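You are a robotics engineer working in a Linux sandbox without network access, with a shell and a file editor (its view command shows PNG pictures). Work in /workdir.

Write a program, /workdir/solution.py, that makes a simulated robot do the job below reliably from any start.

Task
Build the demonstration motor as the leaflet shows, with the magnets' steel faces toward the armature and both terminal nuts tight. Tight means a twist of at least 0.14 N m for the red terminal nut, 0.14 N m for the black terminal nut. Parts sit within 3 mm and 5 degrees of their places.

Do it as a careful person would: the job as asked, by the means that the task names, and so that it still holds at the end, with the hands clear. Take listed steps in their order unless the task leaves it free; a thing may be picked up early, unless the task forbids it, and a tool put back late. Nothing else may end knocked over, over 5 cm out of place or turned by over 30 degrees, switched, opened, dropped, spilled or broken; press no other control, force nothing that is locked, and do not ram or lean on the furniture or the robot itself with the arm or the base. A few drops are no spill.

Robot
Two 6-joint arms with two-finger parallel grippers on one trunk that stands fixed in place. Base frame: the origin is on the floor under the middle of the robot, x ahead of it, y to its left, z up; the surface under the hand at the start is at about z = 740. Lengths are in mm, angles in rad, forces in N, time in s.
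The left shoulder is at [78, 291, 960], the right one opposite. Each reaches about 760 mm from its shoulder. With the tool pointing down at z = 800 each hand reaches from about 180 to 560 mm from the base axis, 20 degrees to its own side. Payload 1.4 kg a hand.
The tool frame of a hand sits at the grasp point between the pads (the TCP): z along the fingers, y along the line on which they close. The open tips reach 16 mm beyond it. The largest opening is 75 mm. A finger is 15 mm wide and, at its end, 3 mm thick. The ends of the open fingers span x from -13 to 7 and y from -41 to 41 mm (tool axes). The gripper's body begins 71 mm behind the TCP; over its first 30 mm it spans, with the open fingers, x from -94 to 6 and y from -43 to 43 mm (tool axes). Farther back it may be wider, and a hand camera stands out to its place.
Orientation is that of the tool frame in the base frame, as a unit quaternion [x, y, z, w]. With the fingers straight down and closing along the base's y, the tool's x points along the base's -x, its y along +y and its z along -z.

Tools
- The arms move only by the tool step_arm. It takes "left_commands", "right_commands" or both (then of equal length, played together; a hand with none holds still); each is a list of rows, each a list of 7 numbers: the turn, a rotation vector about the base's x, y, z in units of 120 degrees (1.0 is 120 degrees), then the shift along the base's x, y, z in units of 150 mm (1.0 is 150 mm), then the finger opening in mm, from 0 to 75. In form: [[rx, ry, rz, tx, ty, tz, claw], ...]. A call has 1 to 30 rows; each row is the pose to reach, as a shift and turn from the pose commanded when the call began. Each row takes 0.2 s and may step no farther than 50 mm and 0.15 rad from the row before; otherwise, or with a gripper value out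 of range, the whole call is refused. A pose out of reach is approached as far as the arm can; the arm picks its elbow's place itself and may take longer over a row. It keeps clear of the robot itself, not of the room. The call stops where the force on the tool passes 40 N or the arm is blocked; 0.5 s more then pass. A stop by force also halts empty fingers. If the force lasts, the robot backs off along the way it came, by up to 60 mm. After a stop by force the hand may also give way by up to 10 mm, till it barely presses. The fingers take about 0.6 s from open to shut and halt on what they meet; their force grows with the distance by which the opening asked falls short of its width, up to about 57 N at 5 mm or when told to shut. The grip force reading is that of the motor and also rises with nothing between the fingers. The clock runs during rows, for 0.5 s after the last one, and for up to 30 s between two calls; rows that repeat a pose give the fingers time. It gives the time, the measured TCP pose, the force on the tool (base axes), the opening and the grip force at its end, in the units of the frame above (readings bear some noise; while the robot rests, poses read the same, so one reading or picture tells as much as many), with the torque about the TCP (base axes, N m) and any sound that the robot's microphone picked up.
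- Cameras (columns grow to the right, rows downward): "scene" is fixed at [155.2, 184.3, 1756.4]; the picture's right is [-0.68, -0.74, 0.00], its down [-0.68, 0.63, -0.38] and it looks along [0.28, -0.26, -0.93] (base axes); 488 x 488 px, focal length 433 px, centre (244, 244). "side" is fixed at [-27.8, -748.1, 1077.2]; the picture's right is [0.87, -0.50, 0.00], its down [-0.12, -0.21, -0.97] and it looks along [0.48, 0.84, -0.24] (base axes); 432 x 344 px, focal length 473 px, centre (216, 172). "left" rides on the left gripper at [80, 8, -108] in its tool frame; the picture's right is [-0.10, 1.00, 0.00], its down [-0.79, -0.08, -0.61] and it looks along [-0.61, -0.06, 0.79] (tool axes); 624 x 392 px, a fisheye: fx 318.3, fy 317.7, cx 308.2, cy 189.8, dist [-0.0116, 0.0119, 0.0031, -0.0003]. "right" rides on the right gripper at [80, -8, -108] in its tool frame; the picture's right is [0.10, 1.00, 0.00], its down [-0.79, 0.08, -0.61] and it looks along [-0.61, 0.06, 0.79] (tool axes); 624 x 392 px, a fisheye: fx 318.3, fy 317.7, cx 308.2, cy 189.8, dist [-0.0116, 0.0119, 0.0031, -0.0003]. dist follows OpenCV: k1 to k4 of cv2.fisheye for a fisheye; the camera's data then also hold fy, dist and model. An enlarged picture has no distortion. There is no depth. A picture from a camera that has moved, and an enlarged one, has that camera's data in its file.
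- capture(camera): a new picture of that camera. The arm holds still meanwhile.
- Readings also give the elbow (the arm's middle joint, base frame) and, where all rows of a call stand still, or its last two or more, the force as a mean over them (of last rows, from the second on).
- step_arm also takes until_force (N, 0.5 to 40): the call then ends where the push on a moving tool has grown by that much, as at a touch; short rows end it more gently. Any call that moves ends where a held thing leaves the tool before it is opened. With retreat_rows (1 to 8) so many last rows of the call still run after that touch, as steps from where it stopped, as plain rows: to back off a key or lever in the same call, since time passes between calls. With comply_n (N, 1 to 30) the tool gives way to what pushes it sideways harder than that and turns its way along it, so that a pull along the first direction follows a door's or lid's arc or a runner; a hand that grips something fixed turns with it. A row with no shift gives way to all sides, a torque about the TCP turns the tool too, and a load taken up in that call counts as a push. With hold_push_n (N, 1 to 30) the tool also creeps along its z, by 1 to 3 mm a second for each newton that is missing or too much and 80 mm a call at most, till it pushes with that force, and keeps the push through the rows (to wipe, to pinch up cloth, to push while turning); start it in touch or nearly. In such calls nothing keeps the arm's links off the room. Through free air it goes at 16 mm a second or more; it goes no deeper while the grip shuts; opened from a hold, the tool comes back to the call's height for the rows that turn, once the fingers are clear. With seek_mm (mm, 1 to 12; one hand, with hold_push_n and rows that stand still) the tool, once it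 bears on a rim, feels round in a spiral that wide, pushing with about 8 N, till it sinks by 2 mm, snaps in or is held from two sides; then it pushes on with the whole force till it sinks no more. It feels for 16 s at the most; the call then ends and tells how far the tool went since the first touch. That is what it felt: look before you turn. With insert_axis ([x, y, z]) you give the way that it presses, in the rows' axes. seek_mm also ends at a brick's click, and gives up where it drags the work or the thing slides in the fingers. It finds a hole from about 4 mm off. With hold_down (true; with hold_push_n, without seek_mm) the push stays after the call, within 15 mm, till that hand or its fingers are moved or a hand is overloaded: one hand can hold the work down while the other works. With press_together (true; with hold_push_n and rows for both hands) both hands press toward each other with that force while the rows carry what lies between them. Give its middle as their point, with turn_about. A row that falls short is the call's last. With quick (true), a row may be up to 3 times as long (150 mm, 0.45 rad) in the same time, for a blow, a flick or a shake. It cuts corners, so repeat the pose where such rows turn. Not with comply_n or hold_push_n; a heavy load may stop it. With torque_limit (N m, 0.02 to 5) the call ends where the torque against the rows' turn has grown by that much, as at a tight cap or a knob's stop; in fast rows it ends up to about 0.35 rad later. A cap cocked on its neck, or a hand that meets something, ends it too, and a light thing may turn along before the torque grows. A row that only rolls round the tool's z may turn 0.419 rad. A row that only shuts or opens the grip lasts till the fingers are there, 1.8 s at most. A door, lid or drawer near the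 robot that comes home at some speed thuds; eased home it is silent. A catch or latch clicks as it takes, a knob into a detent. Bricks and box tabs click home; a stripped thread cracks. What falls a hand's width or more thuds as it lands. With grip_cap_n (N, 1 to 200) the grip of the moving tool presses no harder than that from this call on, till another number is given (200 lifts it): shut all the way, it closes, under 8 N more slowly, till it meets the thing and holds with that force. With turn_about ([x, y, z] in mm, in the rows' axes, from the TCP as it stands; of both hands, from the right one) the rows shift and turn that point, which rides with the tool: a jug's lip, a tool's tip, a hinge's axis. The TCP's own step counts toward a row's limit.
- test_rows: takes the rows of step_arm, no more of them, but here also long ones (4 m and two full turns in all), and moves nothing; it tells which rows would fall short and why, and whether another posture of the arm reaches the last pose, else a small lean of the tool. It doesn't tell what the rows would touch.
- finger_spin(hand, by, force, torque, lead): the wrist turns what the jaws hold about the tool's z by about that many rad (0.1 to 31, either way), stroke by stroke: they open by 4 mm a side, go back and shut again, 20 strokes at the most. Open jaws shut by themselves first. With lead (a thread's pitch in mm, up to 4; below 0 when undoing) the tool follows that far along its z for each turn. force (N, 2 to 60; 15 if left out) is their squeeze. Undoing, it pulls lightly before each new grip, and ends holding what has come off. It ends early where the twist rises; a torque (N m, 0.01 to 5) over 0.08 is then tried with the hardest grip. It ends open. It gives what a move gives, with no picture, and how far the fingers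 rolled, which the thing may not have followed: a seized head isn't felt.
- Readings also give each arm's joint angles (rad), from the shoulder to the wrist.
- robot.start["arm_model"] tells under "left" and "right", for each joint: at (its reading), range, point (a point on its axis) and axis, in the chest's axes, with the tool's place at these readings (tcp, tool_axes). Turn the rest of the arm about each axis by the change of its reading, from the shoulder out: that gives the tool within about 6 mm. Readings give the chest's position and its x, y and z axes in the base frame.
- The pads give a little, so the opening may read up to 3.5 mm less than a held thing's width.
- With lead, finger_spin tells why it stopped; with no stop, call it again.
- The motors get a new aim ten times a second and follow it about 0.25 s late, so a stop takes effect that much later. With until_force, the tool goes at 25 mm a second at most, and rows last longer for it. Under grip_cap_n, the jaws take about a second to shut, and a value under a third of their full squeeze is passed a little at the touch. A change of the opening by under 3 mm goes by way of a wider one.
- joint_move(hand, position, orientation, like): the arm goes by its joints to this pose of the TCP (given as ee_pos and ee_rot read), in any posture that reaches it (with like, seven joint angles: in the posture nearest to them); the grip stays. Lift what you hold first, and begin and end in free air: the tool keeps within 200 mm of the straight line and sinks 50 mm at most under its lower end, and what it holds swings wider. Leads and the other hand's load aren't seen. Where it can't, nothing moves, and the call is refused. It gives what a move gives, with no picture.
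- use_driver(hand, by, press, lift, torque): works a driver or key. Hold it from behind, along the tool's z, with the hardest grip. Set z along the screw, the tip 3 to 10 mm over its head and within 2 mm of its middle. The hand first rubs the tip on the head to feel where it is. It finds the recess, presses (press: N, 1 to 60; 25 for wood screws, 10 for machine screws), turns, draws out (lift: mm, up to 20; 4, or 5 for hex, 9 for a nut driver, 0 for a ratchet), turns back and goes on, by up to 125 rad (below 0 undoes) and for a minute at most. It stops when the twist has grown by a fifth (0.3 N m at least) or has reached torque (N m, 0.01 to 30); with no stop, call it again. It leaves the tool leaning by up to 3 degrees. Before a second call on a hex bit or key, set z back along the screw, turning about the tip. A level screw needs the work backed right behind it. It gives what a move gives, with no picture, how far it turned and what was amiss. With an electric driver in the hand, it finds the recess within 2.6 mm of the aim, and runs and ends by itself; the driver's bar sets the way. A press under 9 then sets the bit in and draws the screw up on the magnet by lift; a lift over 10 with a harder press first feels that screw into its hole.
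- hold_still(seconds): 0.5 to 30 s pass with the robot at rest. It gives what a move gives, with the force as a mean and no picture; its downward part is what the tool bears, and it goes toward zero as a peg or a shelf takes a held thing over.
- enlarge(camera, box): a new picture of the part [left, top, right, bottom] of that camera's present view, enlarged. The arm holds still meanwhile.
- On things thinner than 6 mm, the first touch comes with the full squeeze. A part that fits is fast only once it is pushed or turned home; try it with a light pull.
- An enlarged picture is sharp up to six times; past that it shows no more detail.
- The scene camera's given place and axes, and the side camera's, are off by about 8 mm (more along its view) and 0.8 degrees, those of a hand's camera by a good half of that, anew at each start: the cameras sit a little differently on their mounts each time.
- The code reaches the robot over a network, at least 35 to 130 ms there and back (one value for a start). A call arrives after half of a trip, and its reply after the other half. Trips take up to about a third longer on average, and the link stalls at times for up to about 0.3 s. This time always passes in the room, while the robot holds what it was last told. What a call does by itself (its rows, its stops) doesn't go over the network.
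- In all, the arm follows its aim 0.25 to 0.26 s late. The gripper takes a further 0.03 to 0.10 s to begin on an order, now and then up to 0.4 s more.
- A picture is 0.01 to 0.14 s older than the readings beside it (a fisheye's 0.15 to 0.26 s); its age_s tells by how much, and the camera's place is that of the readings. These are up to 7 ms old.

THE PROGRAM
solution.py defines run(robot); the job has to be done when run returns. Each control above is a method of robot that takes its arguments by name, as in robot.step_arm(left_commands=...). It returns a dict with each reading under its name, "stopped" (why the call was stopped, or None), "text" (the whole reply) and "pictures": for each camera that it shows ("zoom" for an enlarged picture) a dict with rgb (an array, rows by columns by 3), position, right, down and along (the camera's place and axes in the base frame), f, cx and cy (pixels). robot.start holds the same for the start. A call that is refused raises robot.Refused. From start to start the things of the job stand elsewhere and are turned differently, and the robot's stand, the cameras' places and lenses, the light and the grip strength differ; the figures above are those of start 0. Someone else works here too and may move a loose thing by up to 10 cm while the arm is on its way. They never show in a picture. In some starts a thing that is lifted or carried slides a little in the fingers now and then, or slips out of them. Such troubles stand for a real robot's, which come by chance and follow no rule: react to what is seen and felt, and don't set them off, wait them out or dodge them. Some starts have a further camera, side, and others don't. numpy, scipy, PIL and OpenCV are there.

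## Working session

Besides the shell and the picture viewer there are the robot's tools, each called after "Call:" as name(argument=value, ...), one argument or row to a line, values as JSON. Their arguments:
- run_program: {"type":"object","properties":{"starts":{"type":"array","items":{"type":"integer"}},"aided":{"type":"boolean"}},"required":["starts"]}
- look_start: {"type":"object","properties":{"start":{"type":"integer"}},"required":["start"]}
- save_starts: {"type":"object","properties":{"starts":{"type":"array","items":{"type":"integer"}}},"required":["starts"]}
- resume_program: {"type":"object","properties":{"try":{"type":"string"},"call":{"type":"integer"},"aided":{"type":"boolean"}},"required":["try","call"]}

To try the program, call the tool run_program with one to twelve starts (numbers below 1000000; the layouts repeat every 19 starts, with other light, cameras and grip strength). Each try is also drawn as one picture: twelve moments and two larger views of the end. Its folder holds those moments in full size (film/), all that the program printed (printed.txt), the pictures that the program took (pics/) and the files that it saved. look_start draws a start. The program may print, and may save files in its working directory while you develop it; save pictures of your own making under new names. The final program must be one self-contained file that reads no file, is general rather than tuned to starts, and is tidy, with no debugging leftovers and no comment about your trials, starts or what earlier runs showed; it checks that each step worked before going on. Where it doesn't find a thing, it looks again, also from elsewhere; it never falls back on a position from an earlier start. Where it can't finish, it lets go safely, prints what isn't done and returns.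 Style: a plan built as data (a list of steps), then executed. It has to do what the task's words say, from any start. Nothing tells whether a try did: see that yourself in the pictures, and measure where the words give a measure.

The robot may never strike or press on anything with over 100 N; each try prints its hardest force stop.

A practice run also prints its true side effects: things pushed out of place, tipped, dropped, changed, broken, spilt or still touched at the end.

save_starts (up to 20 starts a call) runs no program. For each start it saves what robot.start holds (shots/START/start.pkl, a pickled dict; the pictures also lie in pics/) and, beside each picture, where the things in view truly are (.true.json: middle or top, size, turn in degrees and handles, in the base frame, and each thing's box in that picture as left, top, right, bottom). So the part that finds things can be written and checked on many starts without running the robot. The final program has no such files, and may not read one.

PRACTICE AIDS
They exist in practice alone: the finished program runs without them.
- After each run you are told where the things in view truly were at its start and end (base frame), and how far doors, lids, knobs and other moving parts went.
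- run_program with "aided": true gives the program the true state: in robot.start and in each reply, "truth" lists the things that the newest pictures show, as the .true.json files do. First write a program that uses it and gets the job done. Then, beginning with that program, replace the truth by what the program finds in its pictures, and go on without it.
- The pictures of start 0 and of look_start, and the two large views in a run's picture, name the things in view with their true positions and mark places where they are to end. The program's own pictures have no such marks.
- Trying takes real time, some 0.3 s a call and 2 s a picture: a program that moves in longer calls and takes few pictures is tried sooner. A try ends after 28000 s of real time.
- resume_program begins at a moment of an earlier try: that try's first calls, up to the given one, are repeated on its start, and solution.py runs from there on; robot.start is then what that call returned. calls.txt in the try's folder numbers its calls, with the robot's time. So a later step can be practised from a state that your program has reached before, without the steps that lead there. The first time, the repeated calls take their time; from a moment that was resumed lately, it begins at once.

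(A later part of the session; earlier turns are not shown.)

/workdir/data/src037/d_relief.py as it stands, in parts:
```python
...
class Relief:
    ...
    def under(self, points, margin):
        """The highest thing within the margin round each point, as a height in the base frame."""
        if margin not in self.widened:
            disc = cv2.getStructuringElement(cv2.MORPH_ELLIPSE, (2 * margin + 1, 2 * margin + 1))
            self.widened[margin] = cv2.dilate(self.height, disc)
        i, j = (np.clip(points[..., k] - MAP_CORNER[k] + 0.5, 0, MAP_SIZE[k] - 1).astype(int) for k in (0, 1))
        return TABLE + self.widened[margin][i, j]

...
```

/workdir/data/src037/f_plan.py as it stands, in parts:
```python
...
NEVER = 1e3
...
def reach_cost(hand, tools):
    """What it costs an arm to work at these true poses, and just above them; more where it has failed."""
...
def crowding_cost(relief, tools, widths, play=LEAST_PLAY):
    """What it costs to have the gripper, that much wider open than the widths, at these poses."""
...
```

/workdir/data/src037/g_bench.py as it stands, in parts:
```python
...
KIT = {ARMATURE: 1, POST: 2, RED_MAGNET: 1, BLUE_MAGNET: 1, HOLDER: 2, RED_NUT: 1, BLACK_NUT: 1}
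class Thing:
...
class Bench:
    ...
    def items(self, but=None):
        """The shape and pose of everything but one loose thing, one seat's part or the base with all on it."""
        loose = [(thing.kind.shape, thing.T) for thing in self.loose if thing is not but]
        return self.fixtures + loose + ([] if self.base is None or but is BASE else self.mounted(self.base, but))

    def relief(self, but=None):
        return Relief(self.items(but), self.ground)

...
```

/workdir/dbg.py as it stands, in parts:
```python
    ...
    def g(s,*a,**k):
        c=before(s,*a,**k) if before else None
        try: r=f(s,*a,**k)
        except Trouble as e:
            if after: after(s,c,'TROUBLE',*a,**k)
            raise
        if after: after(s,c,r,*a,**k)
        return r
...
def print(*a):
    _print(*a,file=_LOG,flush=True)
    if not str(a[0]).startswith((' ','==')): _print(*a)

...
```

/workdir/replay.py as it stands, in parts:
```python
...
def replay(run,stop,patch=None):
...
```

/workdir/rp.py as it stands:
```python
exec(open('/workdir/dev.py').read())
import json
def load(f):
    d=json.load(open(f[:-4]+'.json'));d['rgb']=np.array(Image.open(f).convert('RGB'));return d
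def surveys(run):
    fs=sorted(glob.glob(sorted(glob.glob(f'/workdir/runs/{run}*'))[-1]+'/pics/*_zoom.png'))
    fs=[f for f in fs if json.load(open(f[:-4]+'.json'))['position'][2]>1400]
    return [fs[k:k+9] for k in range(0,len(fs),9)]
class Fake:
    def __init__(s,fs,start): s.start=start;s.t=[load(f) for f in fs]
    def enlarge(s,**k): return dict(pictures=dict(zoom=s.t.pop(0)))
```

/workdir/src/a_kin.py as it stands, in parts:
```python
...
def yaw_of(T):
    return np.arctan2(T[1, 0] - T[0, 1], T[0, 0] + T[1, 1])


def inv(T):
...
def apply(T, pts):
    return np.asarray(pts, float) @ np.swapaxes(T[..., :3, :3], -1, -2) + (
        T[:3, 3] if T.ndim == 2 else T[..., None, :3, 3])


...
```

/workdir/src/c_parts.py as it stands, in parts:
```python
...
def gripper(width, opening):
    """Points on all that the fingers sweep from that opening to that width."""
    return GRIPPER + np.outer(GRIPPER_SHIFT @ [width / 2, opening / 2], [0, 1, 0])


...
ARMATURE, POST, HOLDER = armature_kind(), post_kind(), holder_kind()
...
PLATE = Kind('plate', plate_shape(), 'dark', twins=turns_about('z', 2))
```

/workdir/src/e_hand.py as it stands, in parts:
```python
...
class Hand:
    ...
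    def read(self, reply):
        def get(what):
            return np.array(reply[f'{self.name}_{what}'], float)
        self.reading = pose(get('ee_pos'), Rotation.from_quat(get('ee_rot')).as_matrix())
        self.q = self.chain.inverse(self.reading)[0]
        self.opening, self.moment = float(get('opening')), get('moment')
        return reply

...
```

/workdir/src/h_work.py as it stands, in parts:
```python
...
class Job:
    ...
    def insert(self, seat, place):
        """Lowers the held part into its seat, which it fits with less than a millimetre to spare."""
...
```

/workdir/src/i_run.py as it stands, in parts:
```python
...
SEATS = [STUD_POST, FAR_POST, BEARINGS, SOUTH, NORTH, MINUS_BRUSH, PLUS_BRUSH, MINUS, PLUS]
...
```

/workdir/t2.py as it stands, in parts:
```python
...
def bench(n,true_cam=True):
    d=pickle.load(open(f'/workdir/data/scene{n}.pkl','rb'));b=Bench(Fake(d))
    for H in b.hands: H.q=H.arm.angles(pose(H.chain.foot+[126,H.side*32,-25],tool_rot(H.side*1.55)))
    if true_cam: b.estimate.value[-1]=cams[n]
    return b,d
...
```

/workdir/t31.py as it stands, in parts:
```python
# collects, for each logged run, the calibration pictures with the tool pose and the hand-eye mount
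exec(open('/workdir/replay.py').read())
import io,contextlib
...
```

```bash
cd /workdir && cat src/f_plan.py; cat vm.py; cat pre.py
```

```text
# ----------------------------------------------------------------------------
# Choosing grips, and where the base should stand
# ----------------------------------------------------------------------------

HOVER = 45.0
LEAST_PLAY, AMPLE_PLAY, PLAY_TO_SPIN, PLAY_TO_PINCH = 9.0, 16.0, 11.0, 12.0
NEVER = 1e3
RELAY = 2.5
UNSTEADY = {POST: 3.0, ARMATURE: 6.0}


def reach_cost(hand, tools):
    """What it costs an arm to work at these true poses, and just above them; more where it has failed."""
    room = np.minimum(hand.arm.room(tools)[1], hand.arm.room(lifted(tools, HOVER))[1])
    lean = np.arccos(np.clip(-tools[..., 2, 2], -1, 1))
    cost = np.where(room < 0.05, NEVER, np.maximum(0, (0.25 - room) / 0.13) ** 2 + 1.5 * lean ** 2)
    for T in hand.failures:
        cost = cost + 3 * np.exp(-(((tools - T)[..., :3, :] / (0.7, 0.7, 0.7, 80)) ** 2).sum((-2, -1)))
    return cost


def crowding_cost(relief, tools, widths, play=LEAST_PLAY):
    """What it costs to have the gripper, that much wider open than the widths, at these poses."""
    cost = np.full(tools.shape[:-2], NEVER)
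    widths, steep = np.broadcast_to(widths, cost.shape), tools[..., 2, 2] < -0.45
    for width in np.unique(widths[steep]):
        chosen = steep & (widths == width)
        points = apply(tools[chosen], gripper(width, min(width + play, 75)))
        tight, snug, roomy = (relief.clearance(points, margin) for margin in (1, 4, 8))
        cost[chosen] = np.where(tight < 1, NEVER, 1.0 * (snug < 1) + 0.4 * (roomy < 1) + 0.3 * (tight < 2))
    return cost


def play_at(relief, tool, width):
    """How much wider than a part the fingers may open at this pose."""
    return AMPLE_PLAY if crowding_cost(relief, tool[None], width, AMPLE_PLAY + 3)[0] < NEVER else LEAST_PLAY


def blindness_cost(relief, tools, seat):
    """What it costs if something stands between the hand's camera and the seat (a pose) that it is to fill."""
    point = np.r_[seat[:2, 3], max(seat[2, 3], TABLE + DECK) + 4]
    sight = unit(tools[..., :3, 3] + tools[..., :3, :3] @ CAMERA - point)
    return 2.0 * (relief.clearance(point + sight[..., None, :] * np.arange(14, 90, 5)[:, None], 1) < 0)


def grip_costs(hands, kind, T, relief):
    """The cost of each hand, grip and twin for a part at T."""
    tools = T @ kind.tools
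    reach = np.array([reach_cost(hand, tools) for hand in hands])
    useful = (reach < NEVER).any(0)
    crowding = np.full(useful.shape, NEVER)
    widths = np.broadcast_to(kind.widths[:, None], useful.shape)
    crowding[useful] = crowding_cost(relief, tools[useful], widths[useful])
    return reach + crowding + kind.costs[:, None] / 2


def free_spots(relief, count=7):
    """Open places on the table, well apart, beginning with those that both arms reach best."""
    grid = np.array([(x, y, TABLE) for x in range(280, 520, 15) for y in range(-450, 451, 15)], float)
    near = np.hypot(grid[:, 0] - 340, 0.6 * grid[:, 1])
    near += 120 * (relief.under(grid, 70) > TABLE) + 1e4 * (relief.under(grid, 45) > TABLE)
    spots = []
    for _ in range(count):
        if near.min() < 1e4:
            spots.append(grid[near.argmin(), :2])
            near += 1e4 * (np.linalg.norm(grid[:, :2] - spots[-1], axis=1) < 110)
    return spots


def resting_places(kind, relief, rests, yaws):
    """Poses on open places of the table in which a part touches nothing else."""
    places = np.array([flat(x, y, yaw) @ rest for x, y in free_spots(relief) for rest in rests for yaw in yaws])
    return places[(relief.under(apply(places, kind.shape.p[::7]), 10) <= TABLE).all(1)]


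class Move:
    """One pick and place: the hand, its pose on the part, the grip's width and where the part goes."""

    def __init__(self, hand, grip, width, target=None, final=False, cost=0.0):
        self.hand, self.grip, self.width, self.target, self.final, self.cost = hand, grip, width, target, final, cost


def easiest_move(hands, kind, T, relief):
    """The easiest way to pick a part up; None if there is none."""
    take = grip_costs(hands, kind, T, relief)
    h, g, i = np.unravel_index(take.argmin(), take.shape)
    return Move(hands[h], kind.tools[g, i], kind.widths[g]) if take.min() < NEVER else None


def next_move(hands, kind, T, goal, relief):
    """The first move of the cheapest way to the goal, if need be by way of the table; None if there is none."""
    take = grip_costs(hands, kind, T, relief)
    leave = grip_costs(hands, kind, goal, relief)[None] + blindness_cost(relief, goal @ kind.tools, goal)
    targets, onward = [goal], np.zeros(1)
    fee = RELAY + UNSTEADY.get(kind, 0.0)
    if (take.min(2) + leave[0].min(2)).min() > fee + take.min() + leave.min():
        yaws = np.radians(np.arange(0, 360, 30))
        relays = list(resting_places(kind, relief, kind.rests[:1], yaws[:1] if kind in NUTS else yaws))
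        if T[2, 2] < 0.9 and len(kind.rests) > 1:
            relays += list(resting_places(kind, relief, kind.rests[1:], yaws[::2]))
        targets += relays
        leave = np.array([leave[0]] + [grip_costs(hands, kind, R, relief) for R in relays])
        fees = fee + np.array([2.0 * (R[2, 2] < 0.9) for R in relays])
        onward = np.r_[0, np.full(len(relays), NEVER)]
        for _ in range(3):
            best = (leave.min(3) + onward[:, None, None]).min(0)
            onward[1:] = fees + (leave[1:].min(3) + best).min((1, 2))
    total = take.min(2) + leave.min(3) + onward[:, None, None]
    if total.min() >= NEVER:
        return None
    n, h, g = np.unravel_index(total.argmin(), total.shape)
    i, j = take[h, g].argmin(), leave[n, h, g].argmin()
    target = targets[n] @ kind.twins[j] @ inv(kind.twins[i])
    return Move(hands[h], kind.tools[g, i], kind.widths[g], target, n == 0, total.min())


def best_push(hands, thing, bench):
    """The best stroke of the shut fingertips to push a part into the open: hand, start and end; or None."""
    points, relief = apply(thing.T, thing.kind.shape.p[::2]), bench.relief(thing)
    middle, low = points.mean(0), points[:, 2].min()
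    strokes, costs = [], []
    for way in np.c_[ring(1, 24), np.zeros(24)]:
        ahead, aside = (points - middle) @ way, (points - middle) @ np.cross(UP, way)
        stuck = np.mean([relief.under(points + s * way, 1) > points[:, 2] + 3 for s in (8, 16, 24, 32, 40)])
        crowded = (relief.under(points + 40 * way, 14) > low + 3).mean()
        for lane in np.linspace(0.7 * aside.min(), 0.7 * aside.max(), 5):
            start = middle + lane * np.cross(UP, way) + (ahead[np.abs(aside - lane) < 8].min(initial=0) - 12) * way
            start[2] = low + 19
            for yaw in np.arctan2(way[1], way[0]) + np.arange(4) * np.pi / 2:
                strokes.append([pose(start + s * way, tool_rot(yaw)) for s in range(0, 50, 12)])
                costs.append(20 * stuck + 3 * crowded + abs(lane) / 10)
    strokes = np.array(strokes)
    costs = costs + crowding_cost(relief, strokes, 0.0, 0.0).max(1)
    costs = costs + crowding_cost(bench.relief(), strokes[:, 0], 0.0, 0.0)
    costs = costs + np.array([reach_cost(hand, strokes).max(1) for hand in hands])
    h, n = np.unravel_index(costs.argmin(), costs.shape)
    return (hands[h], strokes[n, 0], strokes[n, -1]) if costs.min() < NEVER else None


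ARC_STEP = 2 * np.pi / len(RED_NUT.twins)
ARC_LENGTHS = (6, 5, 4, 3)


def spin_poses(seat):
    """Upright tool poses all round a nut, in the base's frame, with the fingertips 6 mm above the brush holder."""
    return lifted(seat.place, -2.5) @ seat.kind.tools[0]


def arc_costs(hands, stands, seat, relief, base):
    """For each hand, stand of the base, length and first pose: the cost of turning the nut through that arc."""
    tools = spin_poses(seat)
    crowding = crowding_cost(relief, base @ tools, seat.kind.widths[0], PLAY_TO_SPIN)
    each = np.array([reach_cost(hand, stands[:, None] @ tools) for hand in hands]) + crowding
    return np.stack([np.max([np.roll(each, -k, 2) for k in range(n + 1)], 0) + 0.2 * (6 - n) ** 2
                     for n in ARC_LENGTHS], 2)


def building_costs(bench, seats, stands):
    """What the whole job would cost with the base at each of these stands."""
    here, total = flat(450, 0, 0), np.zeros(len(stands))
    built, left = [(BASE.shape, here)], list(bench.loose)
    for seat in seats:
        kind, relief = seat.kind, Relief(built)
        tools = here @ seat.place @ kind.tools
        crowding = crowding_cost(relief, tools, kind.widths[:, None]) + blindness_cost(relief, tools, here @ seat.place)
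        ways, twins = np.nonzero(crowding < NEVER)
        tools = seat.place @ kind.tools[ways, twins]
        leave = np.array([np.vstack([reach_cost(hand, some[:, None] @ tools) for some in np.array_split(stands, 20)])
                          for hand in bench.hands]) + crowding[ways, twins] + kind.costs[ways] / 2
        cost = leave.min((0, 2)) + RELAY + UNSTEADY.get(kind, 0.0)
        for thing in [thing for thing in left if thing.kind is kind][:1]:
            left.remove(thing)
            take = grip_costs(bench.hands, kind, thing.T, bench.relief(thing)).min(2)
            cost = np.minimum(cost, (leave + (take - take.min())[:, None, ways]).min((0, 2)))
        total += cost
        if kind in NUTS:
            total += 2 * arc_costs(bench.hands, stands, seat, relief, here).min((0, 2, 3))
        built.append((kind.shape, here @ seat.place))
    return total


def drag_path(start, end, count=25):
    shift, twist = (end - start)[:2, 3], wrap(yaw_of(end) - yaw_of(start))
    return np.array([flat(*(start[:2, 3] + s * shift), yaw_of(start) + s * twist) for s in np.linspace(0, 1, count)])


def in_the_way(path, shape, T):
    """Whether a shape is too near to the base as that slides along a path."""
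    points = apply(inv(path), apply(T, shape.p[::3]))[..., :2]
    distance = np.linalg.norm(np.maximum(np.abs(points) - BASE_HALF, 0), axis=-1).min(1)
    return distance.min() < min(14, distance[0] - 1.5) or distance[-1] < min(26, distance[0])


def best_drag(bench, seats):
    """A worthwhile slide of the base: the move, and the loose parts in its way. None if it stands well."""
    base = bench.base
    stands = np.array([base] + [flat(x, y, yaw_of(base) + twist) for x in range(340, 500, 30)
                                for y in range(-180, 181, 30) for twist in np.radians(range(-100, 101, 20))])
    building = building_costs(bench, seats, stands)
    costs = building + 2.0 + np.linalg.norm((stands - base)[:, :2, 3], axis=1) / 150
    costs += np.abs(wrap(np.array([yaw_of(T) for T in stands]) - yaw_of(base))) / 1.5
    bounds, relief, best, least = Relief([], bench.ground), bench.relief(BASE), None, building[0]
    for k in np.argsort(costs):
        if costs[k] >= min(least, NEVER):
            break
        path = drag_path(base, stands[k])
        if (bounds.under(apply(path, BASE.shape.corners), 6) > TABLE).any() or any(
                in_the_way(path, shape, T) for shape, T in bench.fixtures):
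            continue
        blocking = [thing for thing in bench.loose if in_the_way(path, thing.kind.shape, thing.T)]
        tools = path[::3, None] @ BASE.tools[:, 0]
        crowding = crowding_cost(relief, tools, BASE.widths, PLAY_TO_PINCH)
        reach = np.array([(reach_cost(hand, tools) + crowding).max(0) + BASE.costs for hand in bench.hands])
        cost = costs[k] + reach.min() + RELAY * len(blocking)
        if cost < min(least, NEVER):
            h, g = np.unravel_index(reach.argmin(), reach.shape)
            least, best = cost, (Move(bench.hands[h], BASE.tools[g, 0], BASE.widths[g], stands[k]), blocking)
    return best
import sys,glob
from PIL import Image
run=sorted(glob.glob(f'/workdir/runs/{sys.argv[1]}*'))[-1];idx=sys.argv[2:]
fs=sorted(glob.glob(run+'/v*.jpg'))
if idx:
    keep=[]
    for s in idx:
        a=s.split('-');keep+=list(range(int(a[0]),int(a[-1])+1))
    fs=[f for i,f in enumerate(fs) if i in keep]
n=len(fs);cols=1 if n==1 else 2 if n<=4 else 3 if n<=9 else 4 if n<=16 else 6;w=min(500,1200//cols)
W=Image.new('RGB',(cols*w,(n+cols-1)//cols*w))
for k,f in enumerate(fs): W.paste(Image.open(f).resize((w,w),Image.LANCZOS),(k%cols*w,k//cols*w))
W.save('/workdir/pics/m.png');print(run,n)

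# practice harness: rebuilds the program's state from a recorded try, then goes on live
import glob as _gl, os as _os
_run0=run
def run(robot):
    r='/workdir/runs/'+PRE[0];h=open(r+'/replies.pkl','rb');st=_pk.load(h);n=[0]
    z=sorted(_gl.glob(r+'/pics/*_zoom.png'),key=lambda f:int(_os.path.basename(f).split('_')[0]))
    class P:
        start=st;Refused=robot.Refused
        def __getattr__(p,name):
            def call(**k):
                if n[0]>=PRE[1]: return getattr(robot,name)(**k)
                m,x=_pk.load(h);n[0]+=1;assert m==name,(n,m,name)
                if isinstance(x,str): raise robot.Refused(x)
                if m=='enlarge': x['pictures']['zoom']['rgb']=np.array(_Im.open(z.pop(0)).convert('RGB'))
                return x
            return call
    _run0(P())
```

```bash
cd /workdir && python3 vm.py 040_start57 106 107 108 109 111 118 119 121 && cp pics/m.png pics/m1.png; grep -n "OFFER.*nut\|ins lean" runs/040_start{76,71,79}/log.txt | grep -B3 "OFFER.*nut" | cut -c1-140
```

```text
/workdir/runs/040_start57 8
runs/040_start76/log.txt:155:   ins lean[ 7. -7.] at[0.4 1.4] rot[0.3 0.1 0. ] sunk22.0
runs/040_start76/log.txt:168:   ins lean[12.  0.] at[1.6 1.5] rot[ 0.7 -0.4  0.2] sunk1.0
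runs/040_start76/log.txt:169:   ins lean[12.  0.] at[4.6 1.5] rot[ 0.8 -1.1  0.5] sunk0.8
runs/040_start76/log.txt:170:  OFFER black nut [12.  0.] False
runs/040_start76/log.txt:173:   ins lean[8.5 8.5] at[-0.3  0.1] rot[ 0.2 -0.  -0.5] sunk5.7
runs/040_start76/log.txt:174:   ins lean[8.5 8.5] at[ 0.1 -0.7] rot[ 0.1  0.  -0. ] sunk5.9
runs/040_start76/log.txt:175:  OFFER black nut [8.5 8.5] True
runs/040_start76/log.txt:248:   ins lean[ 0. 12.] at[0.8 3.3] rot[ 0.4 -0.3  0.1] sunk1.3
runs/040_start76/log.txt:249:   ins lean[ 0. 12.] at[0.7 0.5] rot[ 0.4 -0.8  0. ] sunk1.9
runs/040_start76/log.txt:250:  OFFER red nut [ 0. 12.] False
runs/040_start76/log.txt:254:   ins lean[-8.5  8.5] at[2.8 1.3] rot[-0.2 -0.4 -0.1] sunk1.4
runs/040_start76/log.txt:255:   ins lean[-8.5  8.5] at[3.3 0.2] rot[-0.2 -1.2 -0.3] sunk1.3
runs/040_start76/log.txt:256:  OFFER red nut [-8.5  8.5] False
runs/040_start76/log.txt:260:   ins lean[-12.   0.] at[ 1.4 -0.7] rot[-0.7 -0.4  0.1] sunk5.8
runs/040_start76/log.txt:261:   ins lean[-12.   0.] at[1.3 0. ] rot[-0.3 -0.5  0.1] sunk6.5
runs/040_start76/log.txt:262:  OFFER red nut [-12.   0.] True
--
runs/040_start71/log.txt:207:   ins lean[  0. -10.] at[ 0.3 -0.4] rot[-0.4  0.1  0.3] sunk21.9
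runs/040_start71/log.txt:220:   ins lean[ 0. 12.] at[-0.3 -1.9] rot[-1.5  0.2  0.5] sunk5.1
runs/040_start71/log.txt:221:   ins lean[ 0. 12.] at[-0.2 -2. ] rot[-1.4  0.2  0.4] sunk5.1
runs/040_start71/log.txt:222:  OFFER black nut [ 0. 12.] True
runs/040_start71/log.txt:294:   ins lean[-8.5  8.5] at[ 0.3 -1.1] rot[-0.3  0.4 -0.1] sunk4.9
runs/040_start71/log.txt:295:   ins lean[-8.5  8.5] at[ 0.3 -1.1] rot[-0.2 -0.  -0.4] sunk5.0
runs/040_start71/log.txt:296:  OFFER red nut [-8.5  8.5] True
--
runs/040_start79/log.txt:139:   ins lean[  0. -10.] at[0.9 1. ] rot[ 0.1 -0.1  0. ] sunk22.4
runs/040_start79/log.txt:152:   ins lean[12.  0.] at[ 1.5 -0.7] rot[-0.6 -0.7 -0. ] sunk1.1
runs/040_start79/log.txt:153:   ins lean[12.  0.] at[ 2.  -3.2] rot[-0.6 -1.   0. ] sunk1.2
runs/040_start79/log.txt:154:  OFFER black nut [12.  0.] False
runs/040_start79/log.txt:158:   ins lean[-12.   0.] at[ 1.1 -1.2] rot[-0.6 -0.4 -0.7] sunk6.0
runs/040_start79/log.txt:159:   ins lean[-12.   0.] at[ 1.  -1.5] rot[-0.7 -0.4 -0.6] sunk6.4
runs/040_start79/log.txt:160:  OFFER black nut [-12.   0.] True
runs/040_start79/log.txt:238:   ins lean[12.  0.] at[0.3 2.6] rot[ 0.7 -0.5  0.1] sunk5.3
runs/040_start79/log.txt:239:   ins lean[12.  0.] at[0.  2.1] rot[ 0.7 -0.5  0.2] sunk5.7
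runs/040_start79/log.txt:240:  OFFER red nut [12.  0.] True
```

View /workdir/pics/m1.png

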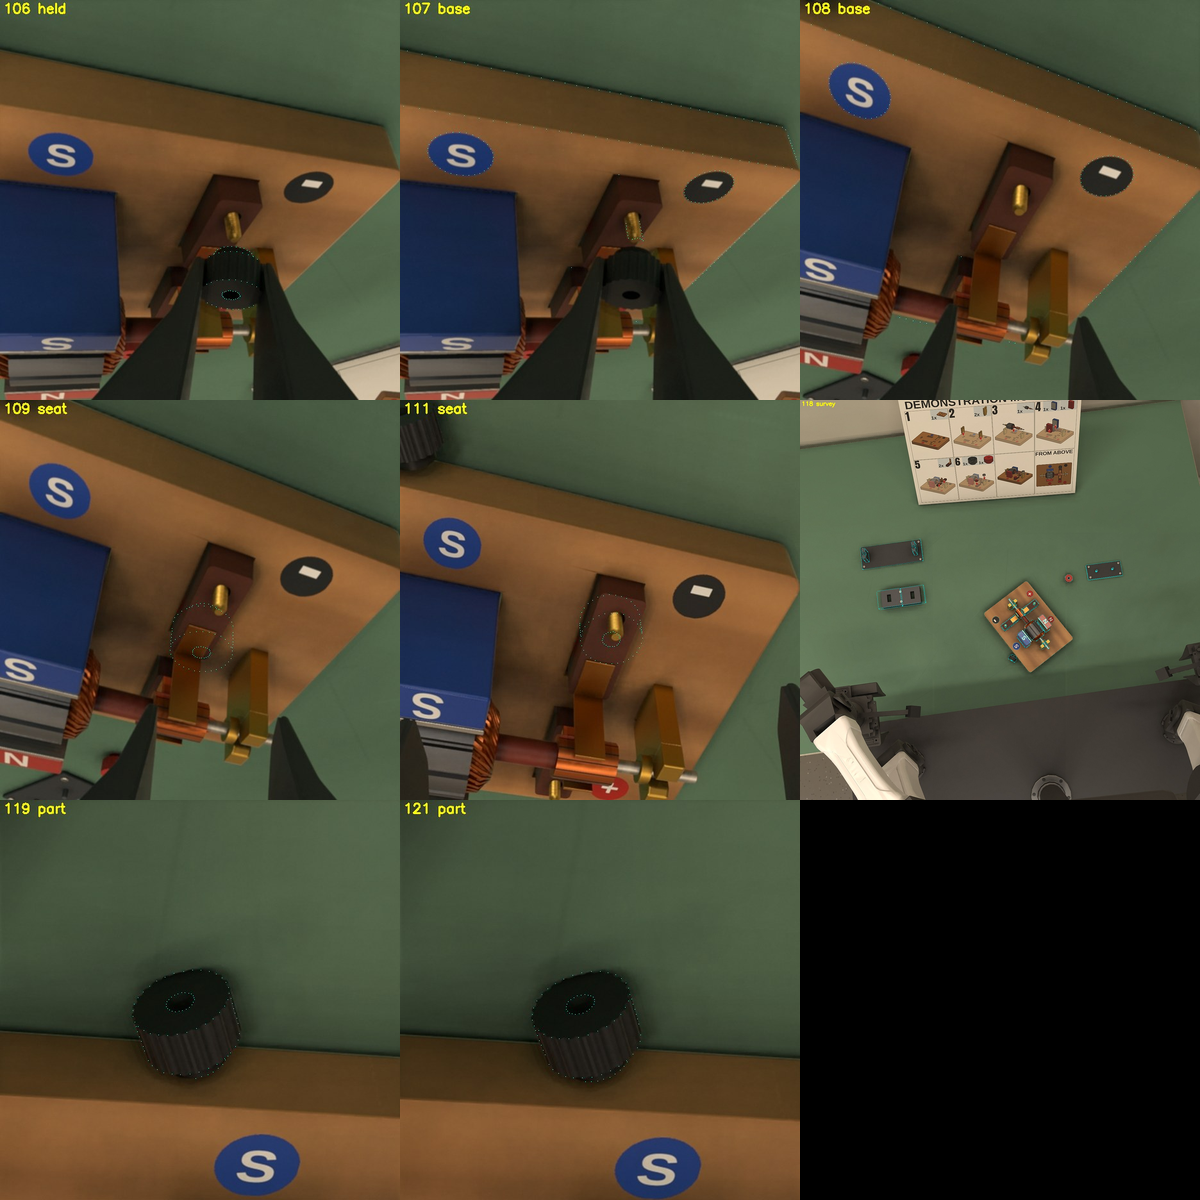

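```bash
cd /workdir && cat replay.py; python3 - <<'E'
import glob,re
rows=[]
for f in sorted(glob.glob('runs/0[2-4]*/log.txt')):
    L=open(f).read().split('\n')
    for i,l in enumerate(L):
        m=re.match(r'  OFFER (\w+ nut) .* (True|False)',l)
        if m:
            ins=[];j=i-1
            while L[j].startswith('   ins'): ins.insert(0,float(L[j].split('sunk')[1]));j-=1
            res=''
            if m.group(2)=='True':
                for k in range(i+1,min(i+4,len(L))):
                    if L[k].startswith('  seat'): res='ok' if 'True' in L[k] else 'BAD';break
            rows.append((f[5:16],m.group(2),ins,res))
T=[r for r in rows if r[1]=='True'];F=[r for r in rows if r[1]=='False']
print(len(T),len(F))
print('True low:',[(r[0],r[2],r[3]) for r in sorted(T,key=lambda r:r[2][-1])[:22]])
print('True BAD:',[(r[0],r[2]) for r in T if r[3]!='ok'])
print('False:',sorted(r[2][-1] for r in F))
print('True:',sorted(r[2][-1] for r in T))
E
```

```text
# exec this, then: replay('028_start44', stop_call, current=False) -> namespace with JOB
exec(open('/workdir/rp.py').read())
class Stop(BaseException): pass
class Replay:
    class Refused(Exception): pass
    def __init__(s,r,stop):
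        s.h=open(r+'/replies.pkl','rb');s.start=pickle.load(s.h);s.z=sorted(glob.glob(r+'/pics/*_zoom.png'),key=lambda f:int(os.path.basename(f).split('_')[0]));s.n=0;s.stop=stop
    def __getattr__(s,name):
        def call(**k):
            if s.n>=s.stop: raise Stop()
            try: n,r=pickle.load(s.h)
            except EOFError: raise Stop()
            if n!=name: print('DIVERGED at',s.n,n,name);raise Stop()
            if isinstance(r,str): raise s.Refused(r)
            s.n+=1;s.last=(k,r)
            if n=='enlarge': r['pictures']['zoom']['rgb']=np.array(Image.open(s.z.pop(0)).convert('RGB'))
            return r
        return call
def replay(run,stop,patch=None):
    r=sorted(glob.glob(f'/workdir/runs/{run}*'))[-1];os.makedirs('/tmp/rp',exist_ok=True);os.chdir('/tmp/rp')
    g={};exec(compile(open(r+'/solution.py').read(),'sol','exec'),g)
    if patch: patch(g)
    R=Replay(r,stop);g['R']=R
    try: g['run'](R)
    except Stop as e:
        tb=e.__traceback__;g['frames']={}
        while tb: g['frames'][tb.tb_frame.f_code.co_name]=tb.tb_frame.f_locals;tb=tb.tb_next
    os.chdir('/workdir');return g
84 58
True low: [('039_start77', [2.3, 2.3, 2.5], 'BAD'), ('040_start57', [3.0, 2.9, 3.3], 'BAD'), ('029_start22', [2.8, 3.4], 'BAD'), ('029_start30', [4.0, 4.1], 'ok'), ('028_start43', [4.0, 4.2], 'ok'), ('028_start48', [4.0, 4.4], 'ok'), ('026_start43', [4.5, 4.5], 'ok'), ('033_start49', [4.4, 4.5], 'ok'), ('033_start54', [4.6, 4.6], 'ok'), ('034_start67', [4.5, 4.6], 'ok'), ('029_start20', [4.4, 4.7], 'ok'), ('033_start50', [4.5, 4.7], 'ok'), ('035_start58', [4.1, 4.7], 'ok'), ('029_start20', [5.1, 4.8], 'ok'), ('034_start66', [4.8, 4.8], 'ok'), ('033_start49', [5.2, 4.9], 'ok'), ('039_start71', [4.5, 4.9], 'ok'), ('033_start52', [4.9, 5.0], 'ok'), ('034_start61',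 [4.5, 5.0], 'ok'), ('034_start62', [4.6, 5.0], 'ok'), ('039_start77', [4.5, 5.0], 'ok'), ('040_start71', [4.9, 5.0], 'ok')]
True BAD: [('029_start22', [2.8, 3.4]), ('039_start77', [2.3, 2.3, 2.5]), ('040_start57', [3.0, 2.9, 3.3])]
False: [-0.6, -0.4, -0.4, 0.0, -0.0, 0.0, 0.0, 0.0, 0.0, 0.0, 0.0, 0.0, 0.0, 0.0, 0.0, 0.0, 0.0, 0.0, 0.1, 0.2, 0.3, 0.4, 0.5, 0.6, 0.7, 0.8, 0.8, 0.8, 0.8, 0.9, 0.9, 0.9, 1.0, 1.0, 1.0, 1.0, 1.1, 1.1, 1.1, 1.1, 1.2, 1.2, 1.2, 1.3, 1.3, 1.3, 1.3, 1.3, 1.5, 1.5, 1.5, 1.5, 1.6, 1.6, 1.9, 1.9, 2.0, 2.1]
True: [2.5, 3.3, 3.4, 4.1, 4.2, 4.4, 4.5, 4.5, 4.6, 4.6, 4.7, 4.7, 4.7, 4.8, 4.8, 4.9, 4.9, 5.0, 5.0, 5.0, 5.0, 5.0, 5.1, 5.1, 5.1, 5.2, 5.2, 5.3, 5.3, 5.3, 5.3, 5.3, 5.3, 5.3, 5.3, 5.4, 5.4, 5.4, 5.5, 5.5, 5.6, 5.6, 5.6, 5.6, 5.6, 5.6, 5.6, 5.7, 5.7, 5.7, 5.7, 5.7, 5.7, 5.8, 5.8, 5.8, 5.8, 5.9, 5.9, 5.9, 5.9, 5.9, 6.0, 6.0, 6.0, 6.0, 6.0, 6.1, 6.1, 6.2, 6.2, 6.2, 6.2, 6.3, 6.4, 6.4, 6.5, 6.5, 6.6, 6.9, 6.9, 6.9, 7.5, 7.6]
```

```bash
cd /workdir && cat src/d_relief.py && sed -n 1,226p src/c_parts.py | grep -n -A45 "^class Kind" | head -90; grep -n -B2 -A22 "^def gripper" src/*.py; grep -n -A30 "^def table_map" src/*.py
```

```text
# ----------------------------------------------------------------------------
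# A height map of the table, for keeping the gripper clear of things
# ----------------------------------------------------------------------------

MAP_CORNER, MAP_SIZE = np.array([60, -760]), np.array([860, 1420])
STAND_FRONT, STAND_HEIGHT = 165, 135


class Relief:
    def __init__(self, items, ground=None):
        self.height = np.zeros(MAP_SIZE, np.uint8) if ground is None else ground.copy()
        self.widened = {}
        for shape, T in items:
            for normals, offsets, corners, _ in shape.solids:
                self.stamp(normals @ T[:3, :3].T, offsets + normals @ T[:3, :3].T @ T[:3, 3] + 0.4, apply(T, corners))

    def stamp(self, normals, offsets, corners):
        low = np.clip(corners[:, :2].min(0) - MAP_CORNER - 1, 0, MAP_SIZE).astype(int)
        high = np.clip(corners[:, :2].max(0) - MAP_CORNER + 2, 0, MAP_SIZE).astype(int)
        cells = np.moveaxis(np.mgrid[low[0]:high[0], low[1]:high[1]], 0, -1) + MAP_CORNER
        rise = np.where(np.abs(normals[:, 2]) < 1e-4, 1e-4, normals[:, 2])
        z = (offsets - cells @ normals[:, :2].T) / rise
        top, bottom = z[..., rise > 0].min(-1), z[..., rise < 0].max(-1)
        patch = self.height[low[0]:high[0], low[1]:high[1]]
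        np.maximum(patch, np.where(top > bottom, np.clip(top - TABLE, 0, 255), 0).astype(np.uint8), out=patch)

    def under(self, points, margin):
        """The highest thing within the margin round each point, as a height in the base frame."""
        if margin not in self.widened:
            disc = cv2.getStructuringElement(cv2.MORPH_ELLIPSE, (2 * margin + 1, 2 * margin + 1))
            self.widened[margin] = cv2.dilate(self.height, disc)
        i, j = (np.clip(points[..., k] - MAP_CORNER[k] + 0.5, 0, MAP_SIZE[k] - 1).astype(int) for k in (0, 1))
        return TABLE + self.widened[margin][i, j]

    def clearance(self, points, margin):
        return (points[..., 2] - self.under(points, margin)).min(-1)
148:class Kind:
149-    """A sort of thing: its shape, its telling paint, ways to grip it, turns that change nothing and ways it can lie.
150-
151-    flips are the axes about which half a turn changes it but little; perch is its fixture, and its height there."""
152-
153-    def __init__(self, name, shape, paint, ways=(), twins=(np.eye(4),), rests=((0, 0),), flips='', perch=None):
154-        self.name, self.shape, self.paint, self.twins = name, shape, paint, np.array(twins)
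155-        self.heart = shape.skin[paint][0].mean(0)
156-        self.tools = np.array([self.twins @ G for G, _, _ in ways])
157-        self.widths = np.array([width for _, width, _ in ways], float)
158-        self.costs = np.array([cost for _, _, cost in ways])
159-        self.rests = [lifted(T, -apply(T, shape.corners)[:, 2].min()) for T in (tipped(*r) for r in rests)]
160-        self.flips = [pose(shape.middle) @ turns_about(axis, 2)[1] @ pose(-shape.middle) for axis in flips]
161-        self.fixture, self.perch = (None, []) if perch is None else (perch[0], [pose((0, 0, perch[1]))])
162-
163-
164-def turns_about(axis, count):
165-    return [pose(rot=turn(np.eye(3)['xyz'.index(axis)] * 2 * np.pi * k / count)) for k in range(count)]
166-
167-
168-def magnet_kind(paint):
169-    ways = grips((0, 0, 42), 'x', 35.6) + grips((0, 0, 42), 'y', 16, 0.2)
170-    for y in (-4, 4):
171-        ways += grips((0, y, 44), 'x', 35.6, 0.6) + grips((0, y, 16), 'x', 35.6, 2.0)
172-    ways += grips((0, 0, 16), 'y', 16, 2.0) + grips((0, 0, 30), 'z', 59.8, 3.0)
173-    return Kind(f'{paint} magnet', magnet_shape(paint), paint, ways,
174-                rests=((0, 0), (90, 0), (-90, 0), (0, 90), (0, -90)), flips='xyz')
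175-
176-
177-def nut_kind(paint):
178-    ways = grips((0, 0, 9.5), 'y', 19.6, leans=(0,), yaws=(0,), pad=(0, 0, 10))
179-    for z, cost in ((9.5, 0.1), (12.0, 0.5), (5.0, 1.5)):
180-        ways += grips((0, 0, z), 'y', 19.6, cost, [a for a in range(-175, 180, 10) if abs(a) > 10], (0,))
181-    for z, lean in ((11.0, 38), (11.0, 52), (5.0, 128)):
182-        ways += grips((0, 0, z), 'y', 19.6, 2.0, (lean, -lean), (0,), pad=(0.5, 0, 11.5))
183-    return Kind(f'{paint} nut', nut_shape(paint), paint, ways, turns_about('z', 24), ((0, 0), (90, 0), (180, 0)), 'x')
184-
185-
186-def holder_kind():
187-    """An overturned holder is set on the tip of its leaf (the last rest), from where it tips onto the leaf's back."""
188-    ways = grips((0, 0, 11), 'y', 46, 0.5)
189-    for y in (-12, -3, 6):
190-        ways += grips((0, y, 11), 'x', 16, 0.02 * abs(y + 3)) + grips((0, y, 13.5), 'x', 16, 0.7, range(-45, 50, 15))
191-    for x in (-3, 3):
192-        ways += grips((x, 0, 8), 'y', 46, 1.0) + grips((x, -6, 6.5), 'z', 13, 3.0)
193-    return Kind('brush holder', holder_shape(), 'brown', ways,
src/c_parts.py-109-
src/c_parts.py-110-
src/c_parts.py:111:def gripper_points():
src/c_parts.py-112-    """Points all over the gripper, and how each shifts with half the grip's width and half the opening."""
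src/c_parts.py-113-    points, inner = [], []
src/c_parts.py-114-    for z in (16, 13, 9, 4, -2, -8, -15, -23, -32, -41, -51):
src/c_parts.py-115-        back, thick = (np.interp(-z, -FINGER[:, 0], FINGER[:, k]) for k in (1, 2))
src/c_parts.py-116-        for x in np.linspace(back, 6.2, int((6.2 - back) / (5 + 0.15 * (16 - z))) + 2):
src/c_parts.py-117-            for side in (1, -1):
src/c_parts.py-118-                points += [(x, 0, z), (x, side * thick, z)]
src/c_parts.py-119-                inner += [(side, 0), (0, side)]
src/c_parts.py-120-    body = [(x, y, -60) for x in np.linspace(-95, 8, 7) for y in np.linspace(-46, 46, 7)]
src/c_parts.py-121-    body += [(x, y, z) for x in (-97, 10) for y in (-50, 0, 50) for z in (-85, -110)]
src/c_parts.py-122-    body += [(x, y, z) for x in (65, 81, 97) for y in (-22, 0, 22) for z in (-103, -135)]
src/c_parts.py-123-    body += [(x, y, z) for x, y in ring(40, 8, -44) for z in (-140, -175, -210)]
src/c_parts.py-124-    return np.array(points + body, float), np.array(inner + [(0, 0)] * len(body), float)
src/c_parts.py-125-
src/c_parts.py-126-
src/c_parts.py-127-GRIPPER, GRIPPER_SHIFT = gripper_points()
src/c_parts.py-128-
src/c_parts.py-129-
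src/c_parts.py:130:def gripper(width, opening):
src/c_parts.py-131-    """Points on all that the fingers sweep from that opening to that width."""
src/c_parts.py-132-    return GRIPPER + np.outer(GRIPPER_SHIFT @ [width / 2, opening / 2], [0, 1, 0])
src/c_parts.py-133-
src/c_parts.py-134-
src/c_parts.py-135-def tipped(x_deg, y_deg):
src/c_parts.py-136-    return pose(rot=turn((0, np.radians(y_deg), 0)) @ turn((np.radians(x_deg), 0, 0)))
src/c_parts.py-137-
src/c_parts.py-138-
src/c_parts.py-139-ACROSS = {'x': turn((0, 0, np.pi / 2)), 'y': np.eye(3), 'z': turn((np.pi / 2, 0, 0))}
src/c_parts.py-140-
src/c_parts.py-141-
src/c_parts.py-142-def grips(point, across, width, cost=0.0, leans=range(-180, 180, 15), yaws=(0, np.pi), pad=(-1, 0, 10)):
src/c_parts.py-143-    """Tool poses, in a part's frame, that close across one of its axes with a point of the pads on a point of it."""
src/c_parts.py-144-    rots = [ACROSS[across] @ tool_rot(yaw, np.radians(lean)) for yaw in yaws for lean in leans]
src/c_parts.py-145-    return [(pose(point - rot @ pad, rot), width, cost) for rot in rots]
src/c_parts.py-146-
src/c_parts.py-147-
src/c_parts.py-148-class Kind:
src/c_parts.py-149-    """A sort of thing: its shape, its telling paint, ways to grip it, turns that change nothing and ways it can lie.
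src/c_parts.py-150-
src/c_parts.py-151-    flips are the axes about which half a turn changes it but little; perch is its fixture, and its height there."""
src/c_parts.py-152-
src/d_search.py:230:def table_map(picture, hidden):
src/d_search.py-231-    """From a picture of the whole table: the pixels where parts may be, and the heights of what bounds it."""
src/d_search.py-232-    speck = max(3, int(10 * picture.f / (picture.T[2, 3] - TABLE)))
src/d_search.py-233-    top = hull_of(picture.like('table') > 0.6, speck)
src/d_search.py-234-    paper = (picture.like('paper') > np.maximum(0.5, picture.like('dark'))) & ~hidden
src/d_search.py-235-    leaflet = hull_of(largest_patch(paper & ndimage.minimum_filter(top, 2 * speck + 1), speck), 2 * speck)
src/d_search.py-236-    leaflet = hull_of(paper & ndimage.maximum_filter(leaflet, 8 * speck + 1), speck)
src/d_search.py-237-    cells = np.moveaxis(np.mgrid[:MAP_SIZE[0], :MAP_SIZE[1]], 0, -1) + MAP_CORNER
src/d_search.py-238-    x, y = cells[..., 0], cells[..., 1]
src/d_search.py-239-    uv = picture.pixel(np.dstack([x, y, np.full(x.shape, TABLE)]))
src/d_search.py-240-    on_top, on_leaflet = (picture.at(mask, uv) & picture.shows(uv) for mask in (top, leaflet))
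src/d_search.py-241-    foot = np.where(on_leaflet, x, 9999).min(0)
src/d_search.py-242-    foot = np.where(foot < foot.min() + 42, ndimage.minimum_filter1d(foot, 41), 9999)
src/d_search.py-243-    ground = np.clip(1.75 * (x - foot + 3), 0, 255)
src/d_search.py-244-    ground[x < STAND_FRONT] = STAND_HEIGHT
src/d_search.py-245-    ground[(y < y[on_top].min(initial=-500)) | (y > y[on_top].max(initial=500))] = 255
src/d_search.py-246-    return top & ~leaflet & ~hidden, ground.astype(np.uint8)
```

```bash
cd /workdir && cat > t35.py <<'E'
exec(open('/workdir/replay.py').read())
import io,contextlib
with contextlib.redirect_stdout(io.StringIO()): g=replay('040_start57',404)
globals().update({k:v for k,v in g.items() if k not in('print','__builtins__')})
b=JOB.bench
st=dict(base=b.base,ground=b.ground,loose=[(t.kind.name,t.T) for t in b.loose],fixtures=[(g['_SH'][id(s)],T) for s,T in b.fixtures],est=b.estimate.value,start=R.start,seated=[(SEATS.index(s),T) for s,T in b.seated.items()])
pickle.dump(st,open('/workdir/data/st57.pkl','wb'))
print([(n,T[:3,3]) for n,T in st['loose']],b.base[:3,3])
r=b.relief()
img=r.top if hasattr(r,'top') else None
print(vars(r).keys())
E
time python3 t35.py
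```

```text
[('red nut', array([ 457.3, -143.5,  739.9])), ('black nut', array([282.9,  25.4, 750. ]))] [350.4 -18.5 740. ]
dict_keys(['height', 'widened'])
real	1m26.692s
user	2m19.609s
sys	0m0.821s
```

```bash
cd /workdir && cat > st.py <<'E'
# loads a saved bench state with the current source
import pickle,glob,numpy as np,time
exec(''.join(open(f).read() for f in sorted(glob.glob('/workdir/src/*.py'))))
np.set_printoptions(precision=1,suppress=True,linewidth=170)
class _R: pass
def load_state(name):
    st=pickle.load(open(f'/workdir/data/{name}.pkl','rb'));r=_R();r.start=st['start'];job=Job(r);b=job.bench
    b.estimate.value=list(st['est']);b.base=st['base'];b.ground=st['ground']
    K={k.name:k for k in KIT};b.loose=[Thing(K[n],T) for n,T in st['loose']]
    F={'rack':POST.fixture,'cradle':ARMATURE.fixture,PLATE.name:PLATE.shape}
    b.fixtures=[(F[n],T) for n,T in st['fixtures']];b.seated={SEATS[i]:T for i,T in st['seated']}
    return job,b
E
cat > t36.py <<'E'
exec(open('/workdir/st.py').read())
job,b=load_state('st57');thing=b.loose[1];hands=b.hands
print(inv(b.base)@thing.T)
rel=b.relief(thing);kind=thing.kind
tools=thing.T@kind.tools
reach=np.array([reach_cost(h,tools) for h in hands]);cr=crowding_cost(rel,tools,np.broadcast_to(kind.widths[:,None],tools.shape[:2]))
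print('reach ok',(reach<NEVER).sum((1,2)),'crowd ok',(cr<NEVER).sum())
src=open('/workdir/src/f_plan.py').read();src=src[src.index('def best_push'):src.index('ARC_STEP')].replace('    h, n = np','    return strokes,crowding_cost(relief, strokes, 0.0, 0.0).max(1),crowding_cost(bench.relief(), strokes[:, 0], 0.0, 0.0),np.array([reach_cost(hand, strokes).max(1) for hand in hands])\n    h, n = np').replace('best_push','bp')
exec(src);S,c1,c2,r=bp(hands,thing,b)
print(len(S),(c1<NEVER).sum(),(c2<NEVER).sum(),((c1<NEVER)&(c2<NEVER)).sum(),(r<NEVER).sum(1))
for k in np.nonzero((c1<NEVER)&(c2<NEVER))[0]: print(S[k,0,:3,3],S[k,-1,:3,3],round(np.degrees(yaw_of(S[k,0]@np.diag([-1,1,-1,1])))),r[:,k])
import cv2
h=b.relief().height[100:500,560:960].astype(np.uint8);cv2.imwrite('/workdir/pics/m.png',cv2.resize(np.clip(h.astype(int)*3,0,255).astype(np.uint8)[::-1,::-1],None,fx=2,fy=2,interpolation=0))
E
time python3 t36.py; sed -n 95,110p src/c_parts.py
```

```text
[[ -0.9   0.   -0.4 -38.2]
 [ -0.4  -0.    0.9  70.9]
 [ -0.    1.    0.   10. ]
 [  0.    0.    0.    1. ]]
reach ok [251 471] crowd ok 0
480 0 102 0 [320 316]
def palm_shape():
    return Shape(0.15).box(-95, 8, -46, 46, -100, -60, 'dark', 'none')


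def fingertips_shape():
    """The outline of the wide open fingertips, as their own camera sees it."""
    outline = np.array([(6.2, 45.1, -14), (6.2, 42.55, 0), (6.2, 39.9, 14.6), (6.2, 37.5, 14.4),
                        (-5.15, 37.5, 14.55), (-18.1, 37.5, 0), (-27, 37.5, -14)])
    return palm_shape().wire(outline, unit(CAMERA)).wire(outline * (1, -1, 1), unit(CAMERA)).finish()


CAMERA = np.array([80.0, 0.0, -108.0])
FINGERS = {side: finger_shape(side) for side in (1, -1)}
PALM, FINGERTIPS = palm_shape().finish(), fingertips_shape()


real	0m1.039s
user	0m1.164s
sys	0m0.076s
```

```bash
cd /workdir && sed -n 1,94p src/c_parts.py | grep -n "BASE_HALF\|DECK =\|FINGER =" ; sed -n 193,226p src/c_parts.py; cat >> t36.py <<'E'
for k in range(len(S)):
    d=(inv(b.base)[:3,:3]@(S[k,-1]-S[k,0])[:3,3])/48
    if abs(d[0])>.99 and (inv(b.base)@S[k,0])[1,3]>81:
        pts=apply(S[k],gripper(0,0));cl=pts[...,2]-rel.under(pts,1);i,j=np.unravel_index(cl.argmin(),cl.shape)
        print(d,(inv(b.base)@S[k,0])[:3,3],(inv(b.base)@S[k,0])[:3,0],cl.min(),i,gripper(0,0)[j],apply(inv(b.base),pts[i,j]))
E
python3 t36.py
```

```text
7:DECK = 22.0
8:BASE_HALF = (95, 70)
12:    s = Shape(0.1).prism(rounded(*BASE_HALF, 6), 2, DECK, 'wood')
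82:FINGER = np.array([(16, -1, 2.7), (13, -5, 3.4), (8, -11.5, 4.2), (0, -20.5, 5.7), (-12, -31, 7.9),
    return Kind('brush holder', holder_shape(), 'brown', ways,
                rests=((0, 0), (0, 90), (0, -90), (-90, 0), (-214.6, 0), (-138, 0)))


def post_kind():
    ways = grips((0, 0, 33), 'x', 7.9, yaws=(0,)) + grips((0, 0, 17), 'x', 7.9, 2.0, yaws=(0,))
    for x in (0, -4, 4, -6.5, 6.5):
        ways += grips((x, 0, 33), 'y', 26, 0.3 + 0.18 * abs(x), yaws=(0,))
    for x in (0, -4, 4):
        ways += grips((x, 0, 27), 'z', 54, 3.0)
    return Kind('post', post_shape(), 'brass', ways, turns_about('z', 2), ((0, 0), (0, 90), (90, 0)), 'x',
                (rack_shape(), 4.0))


def armature_kind():
    ways = []
    for z, cost in ((-3, 0.0), (0, 2.0), (3, 5.0)):
        ways += grips((-18, 0, z), 'y', 40, cost, range(-45, 50, 15))
    return Kind('armature', armature_shape(), 'copper', ways, turns_about('x', 36), perch=(cradle_shape(), 34.0))


def base_kind():
    """The base is pinched between its two magnet pockets, or between one of them and its edge."""
    ways = []
    for x, y, width, cost in ((-18, 0, 47.2, 0.0), (-22, 55.2, 29.6, 0.4), (-22, -55.2, 29.6, 0.4)):
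        ways += grips((x, y, DECK + 0.5), 'y', width, cost, range(-15, 35, 15))
    return Kind('base', base_shape(), 'wood', ways)


BASE = base_kind()
ARMATURE, POST, HOLDER = armature_kind(), post_kind(), holder_kind()
RED_MAGNET, BLUE_MAGNET = magnet_kind('red'), magnet_kind('blue')
NUTS = RED_NUT, BLACK_NUT = nut_kind('red'), nut_kind('black')
PLATE = Kind('plate', plate_shape(), 'dark', twins=turns_about('z', 2))
[[ -0.9   0.   -0.4 -38.2]
 [ -0.4  -0.    0.9  70.9]
 [ -0.    1.    0.   10. ]
 [  0.    0.    0.    1. ]]
reach ok [251 471] crowd ok 0
480 0 102 0 [320 316]
[1. 0. 0.] [-63.5  81.7  19.2] [-1. -0.  0.] -12.824345454480863 0 [  97.   22. -103.] [-161.   101.4  122.2]
[1. 0. 0.] [-63.5  81.7  19.2] [ 0. -1.  0.] -30.824345454480863 0 [-97.  50. -85.] [-115.7  177.5  104.2]
[1. 0. 0.] [-63.5  81.7  19.2] [1. 0. 0.] -64.82434545448086 0 [-92. -24. -51.] [-156.   103.5   70.2]
[1. 0. 0.] [-63.5  81.7  19.2] [-0.  1.  0.] -21.824345454480863 1 [-48.9  16.4 -32. ] [-33.9  33.4  51.2]
[-1. -0.  0.] [-18.8  82.7  19.2] [1. 0. 0.] -64.82434545448086 4 [-92. -24. -51.] [-159.3  103.4   70.2]
[-1. -0.  0.] [-18.8  82.7  19.2] [-0.  1.  0.] -21.824345454480863 0 [-48.9   0.  -32. ] [-17.7  33.8  51.2]
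[-1. -0.  0.] [-18.8  82.7  19.2] [-1. -0.  0.] -12.824345454480863 4 [  97.   22. -103.] [-164.3  101.3  122.2]
[-1. -0.  0.] [-18.8  82.7  19.2] [ 0. -1.  0.] -55.82434545448086 4 [-95.  46. -60.] [-115.   175.5   79.2]
```

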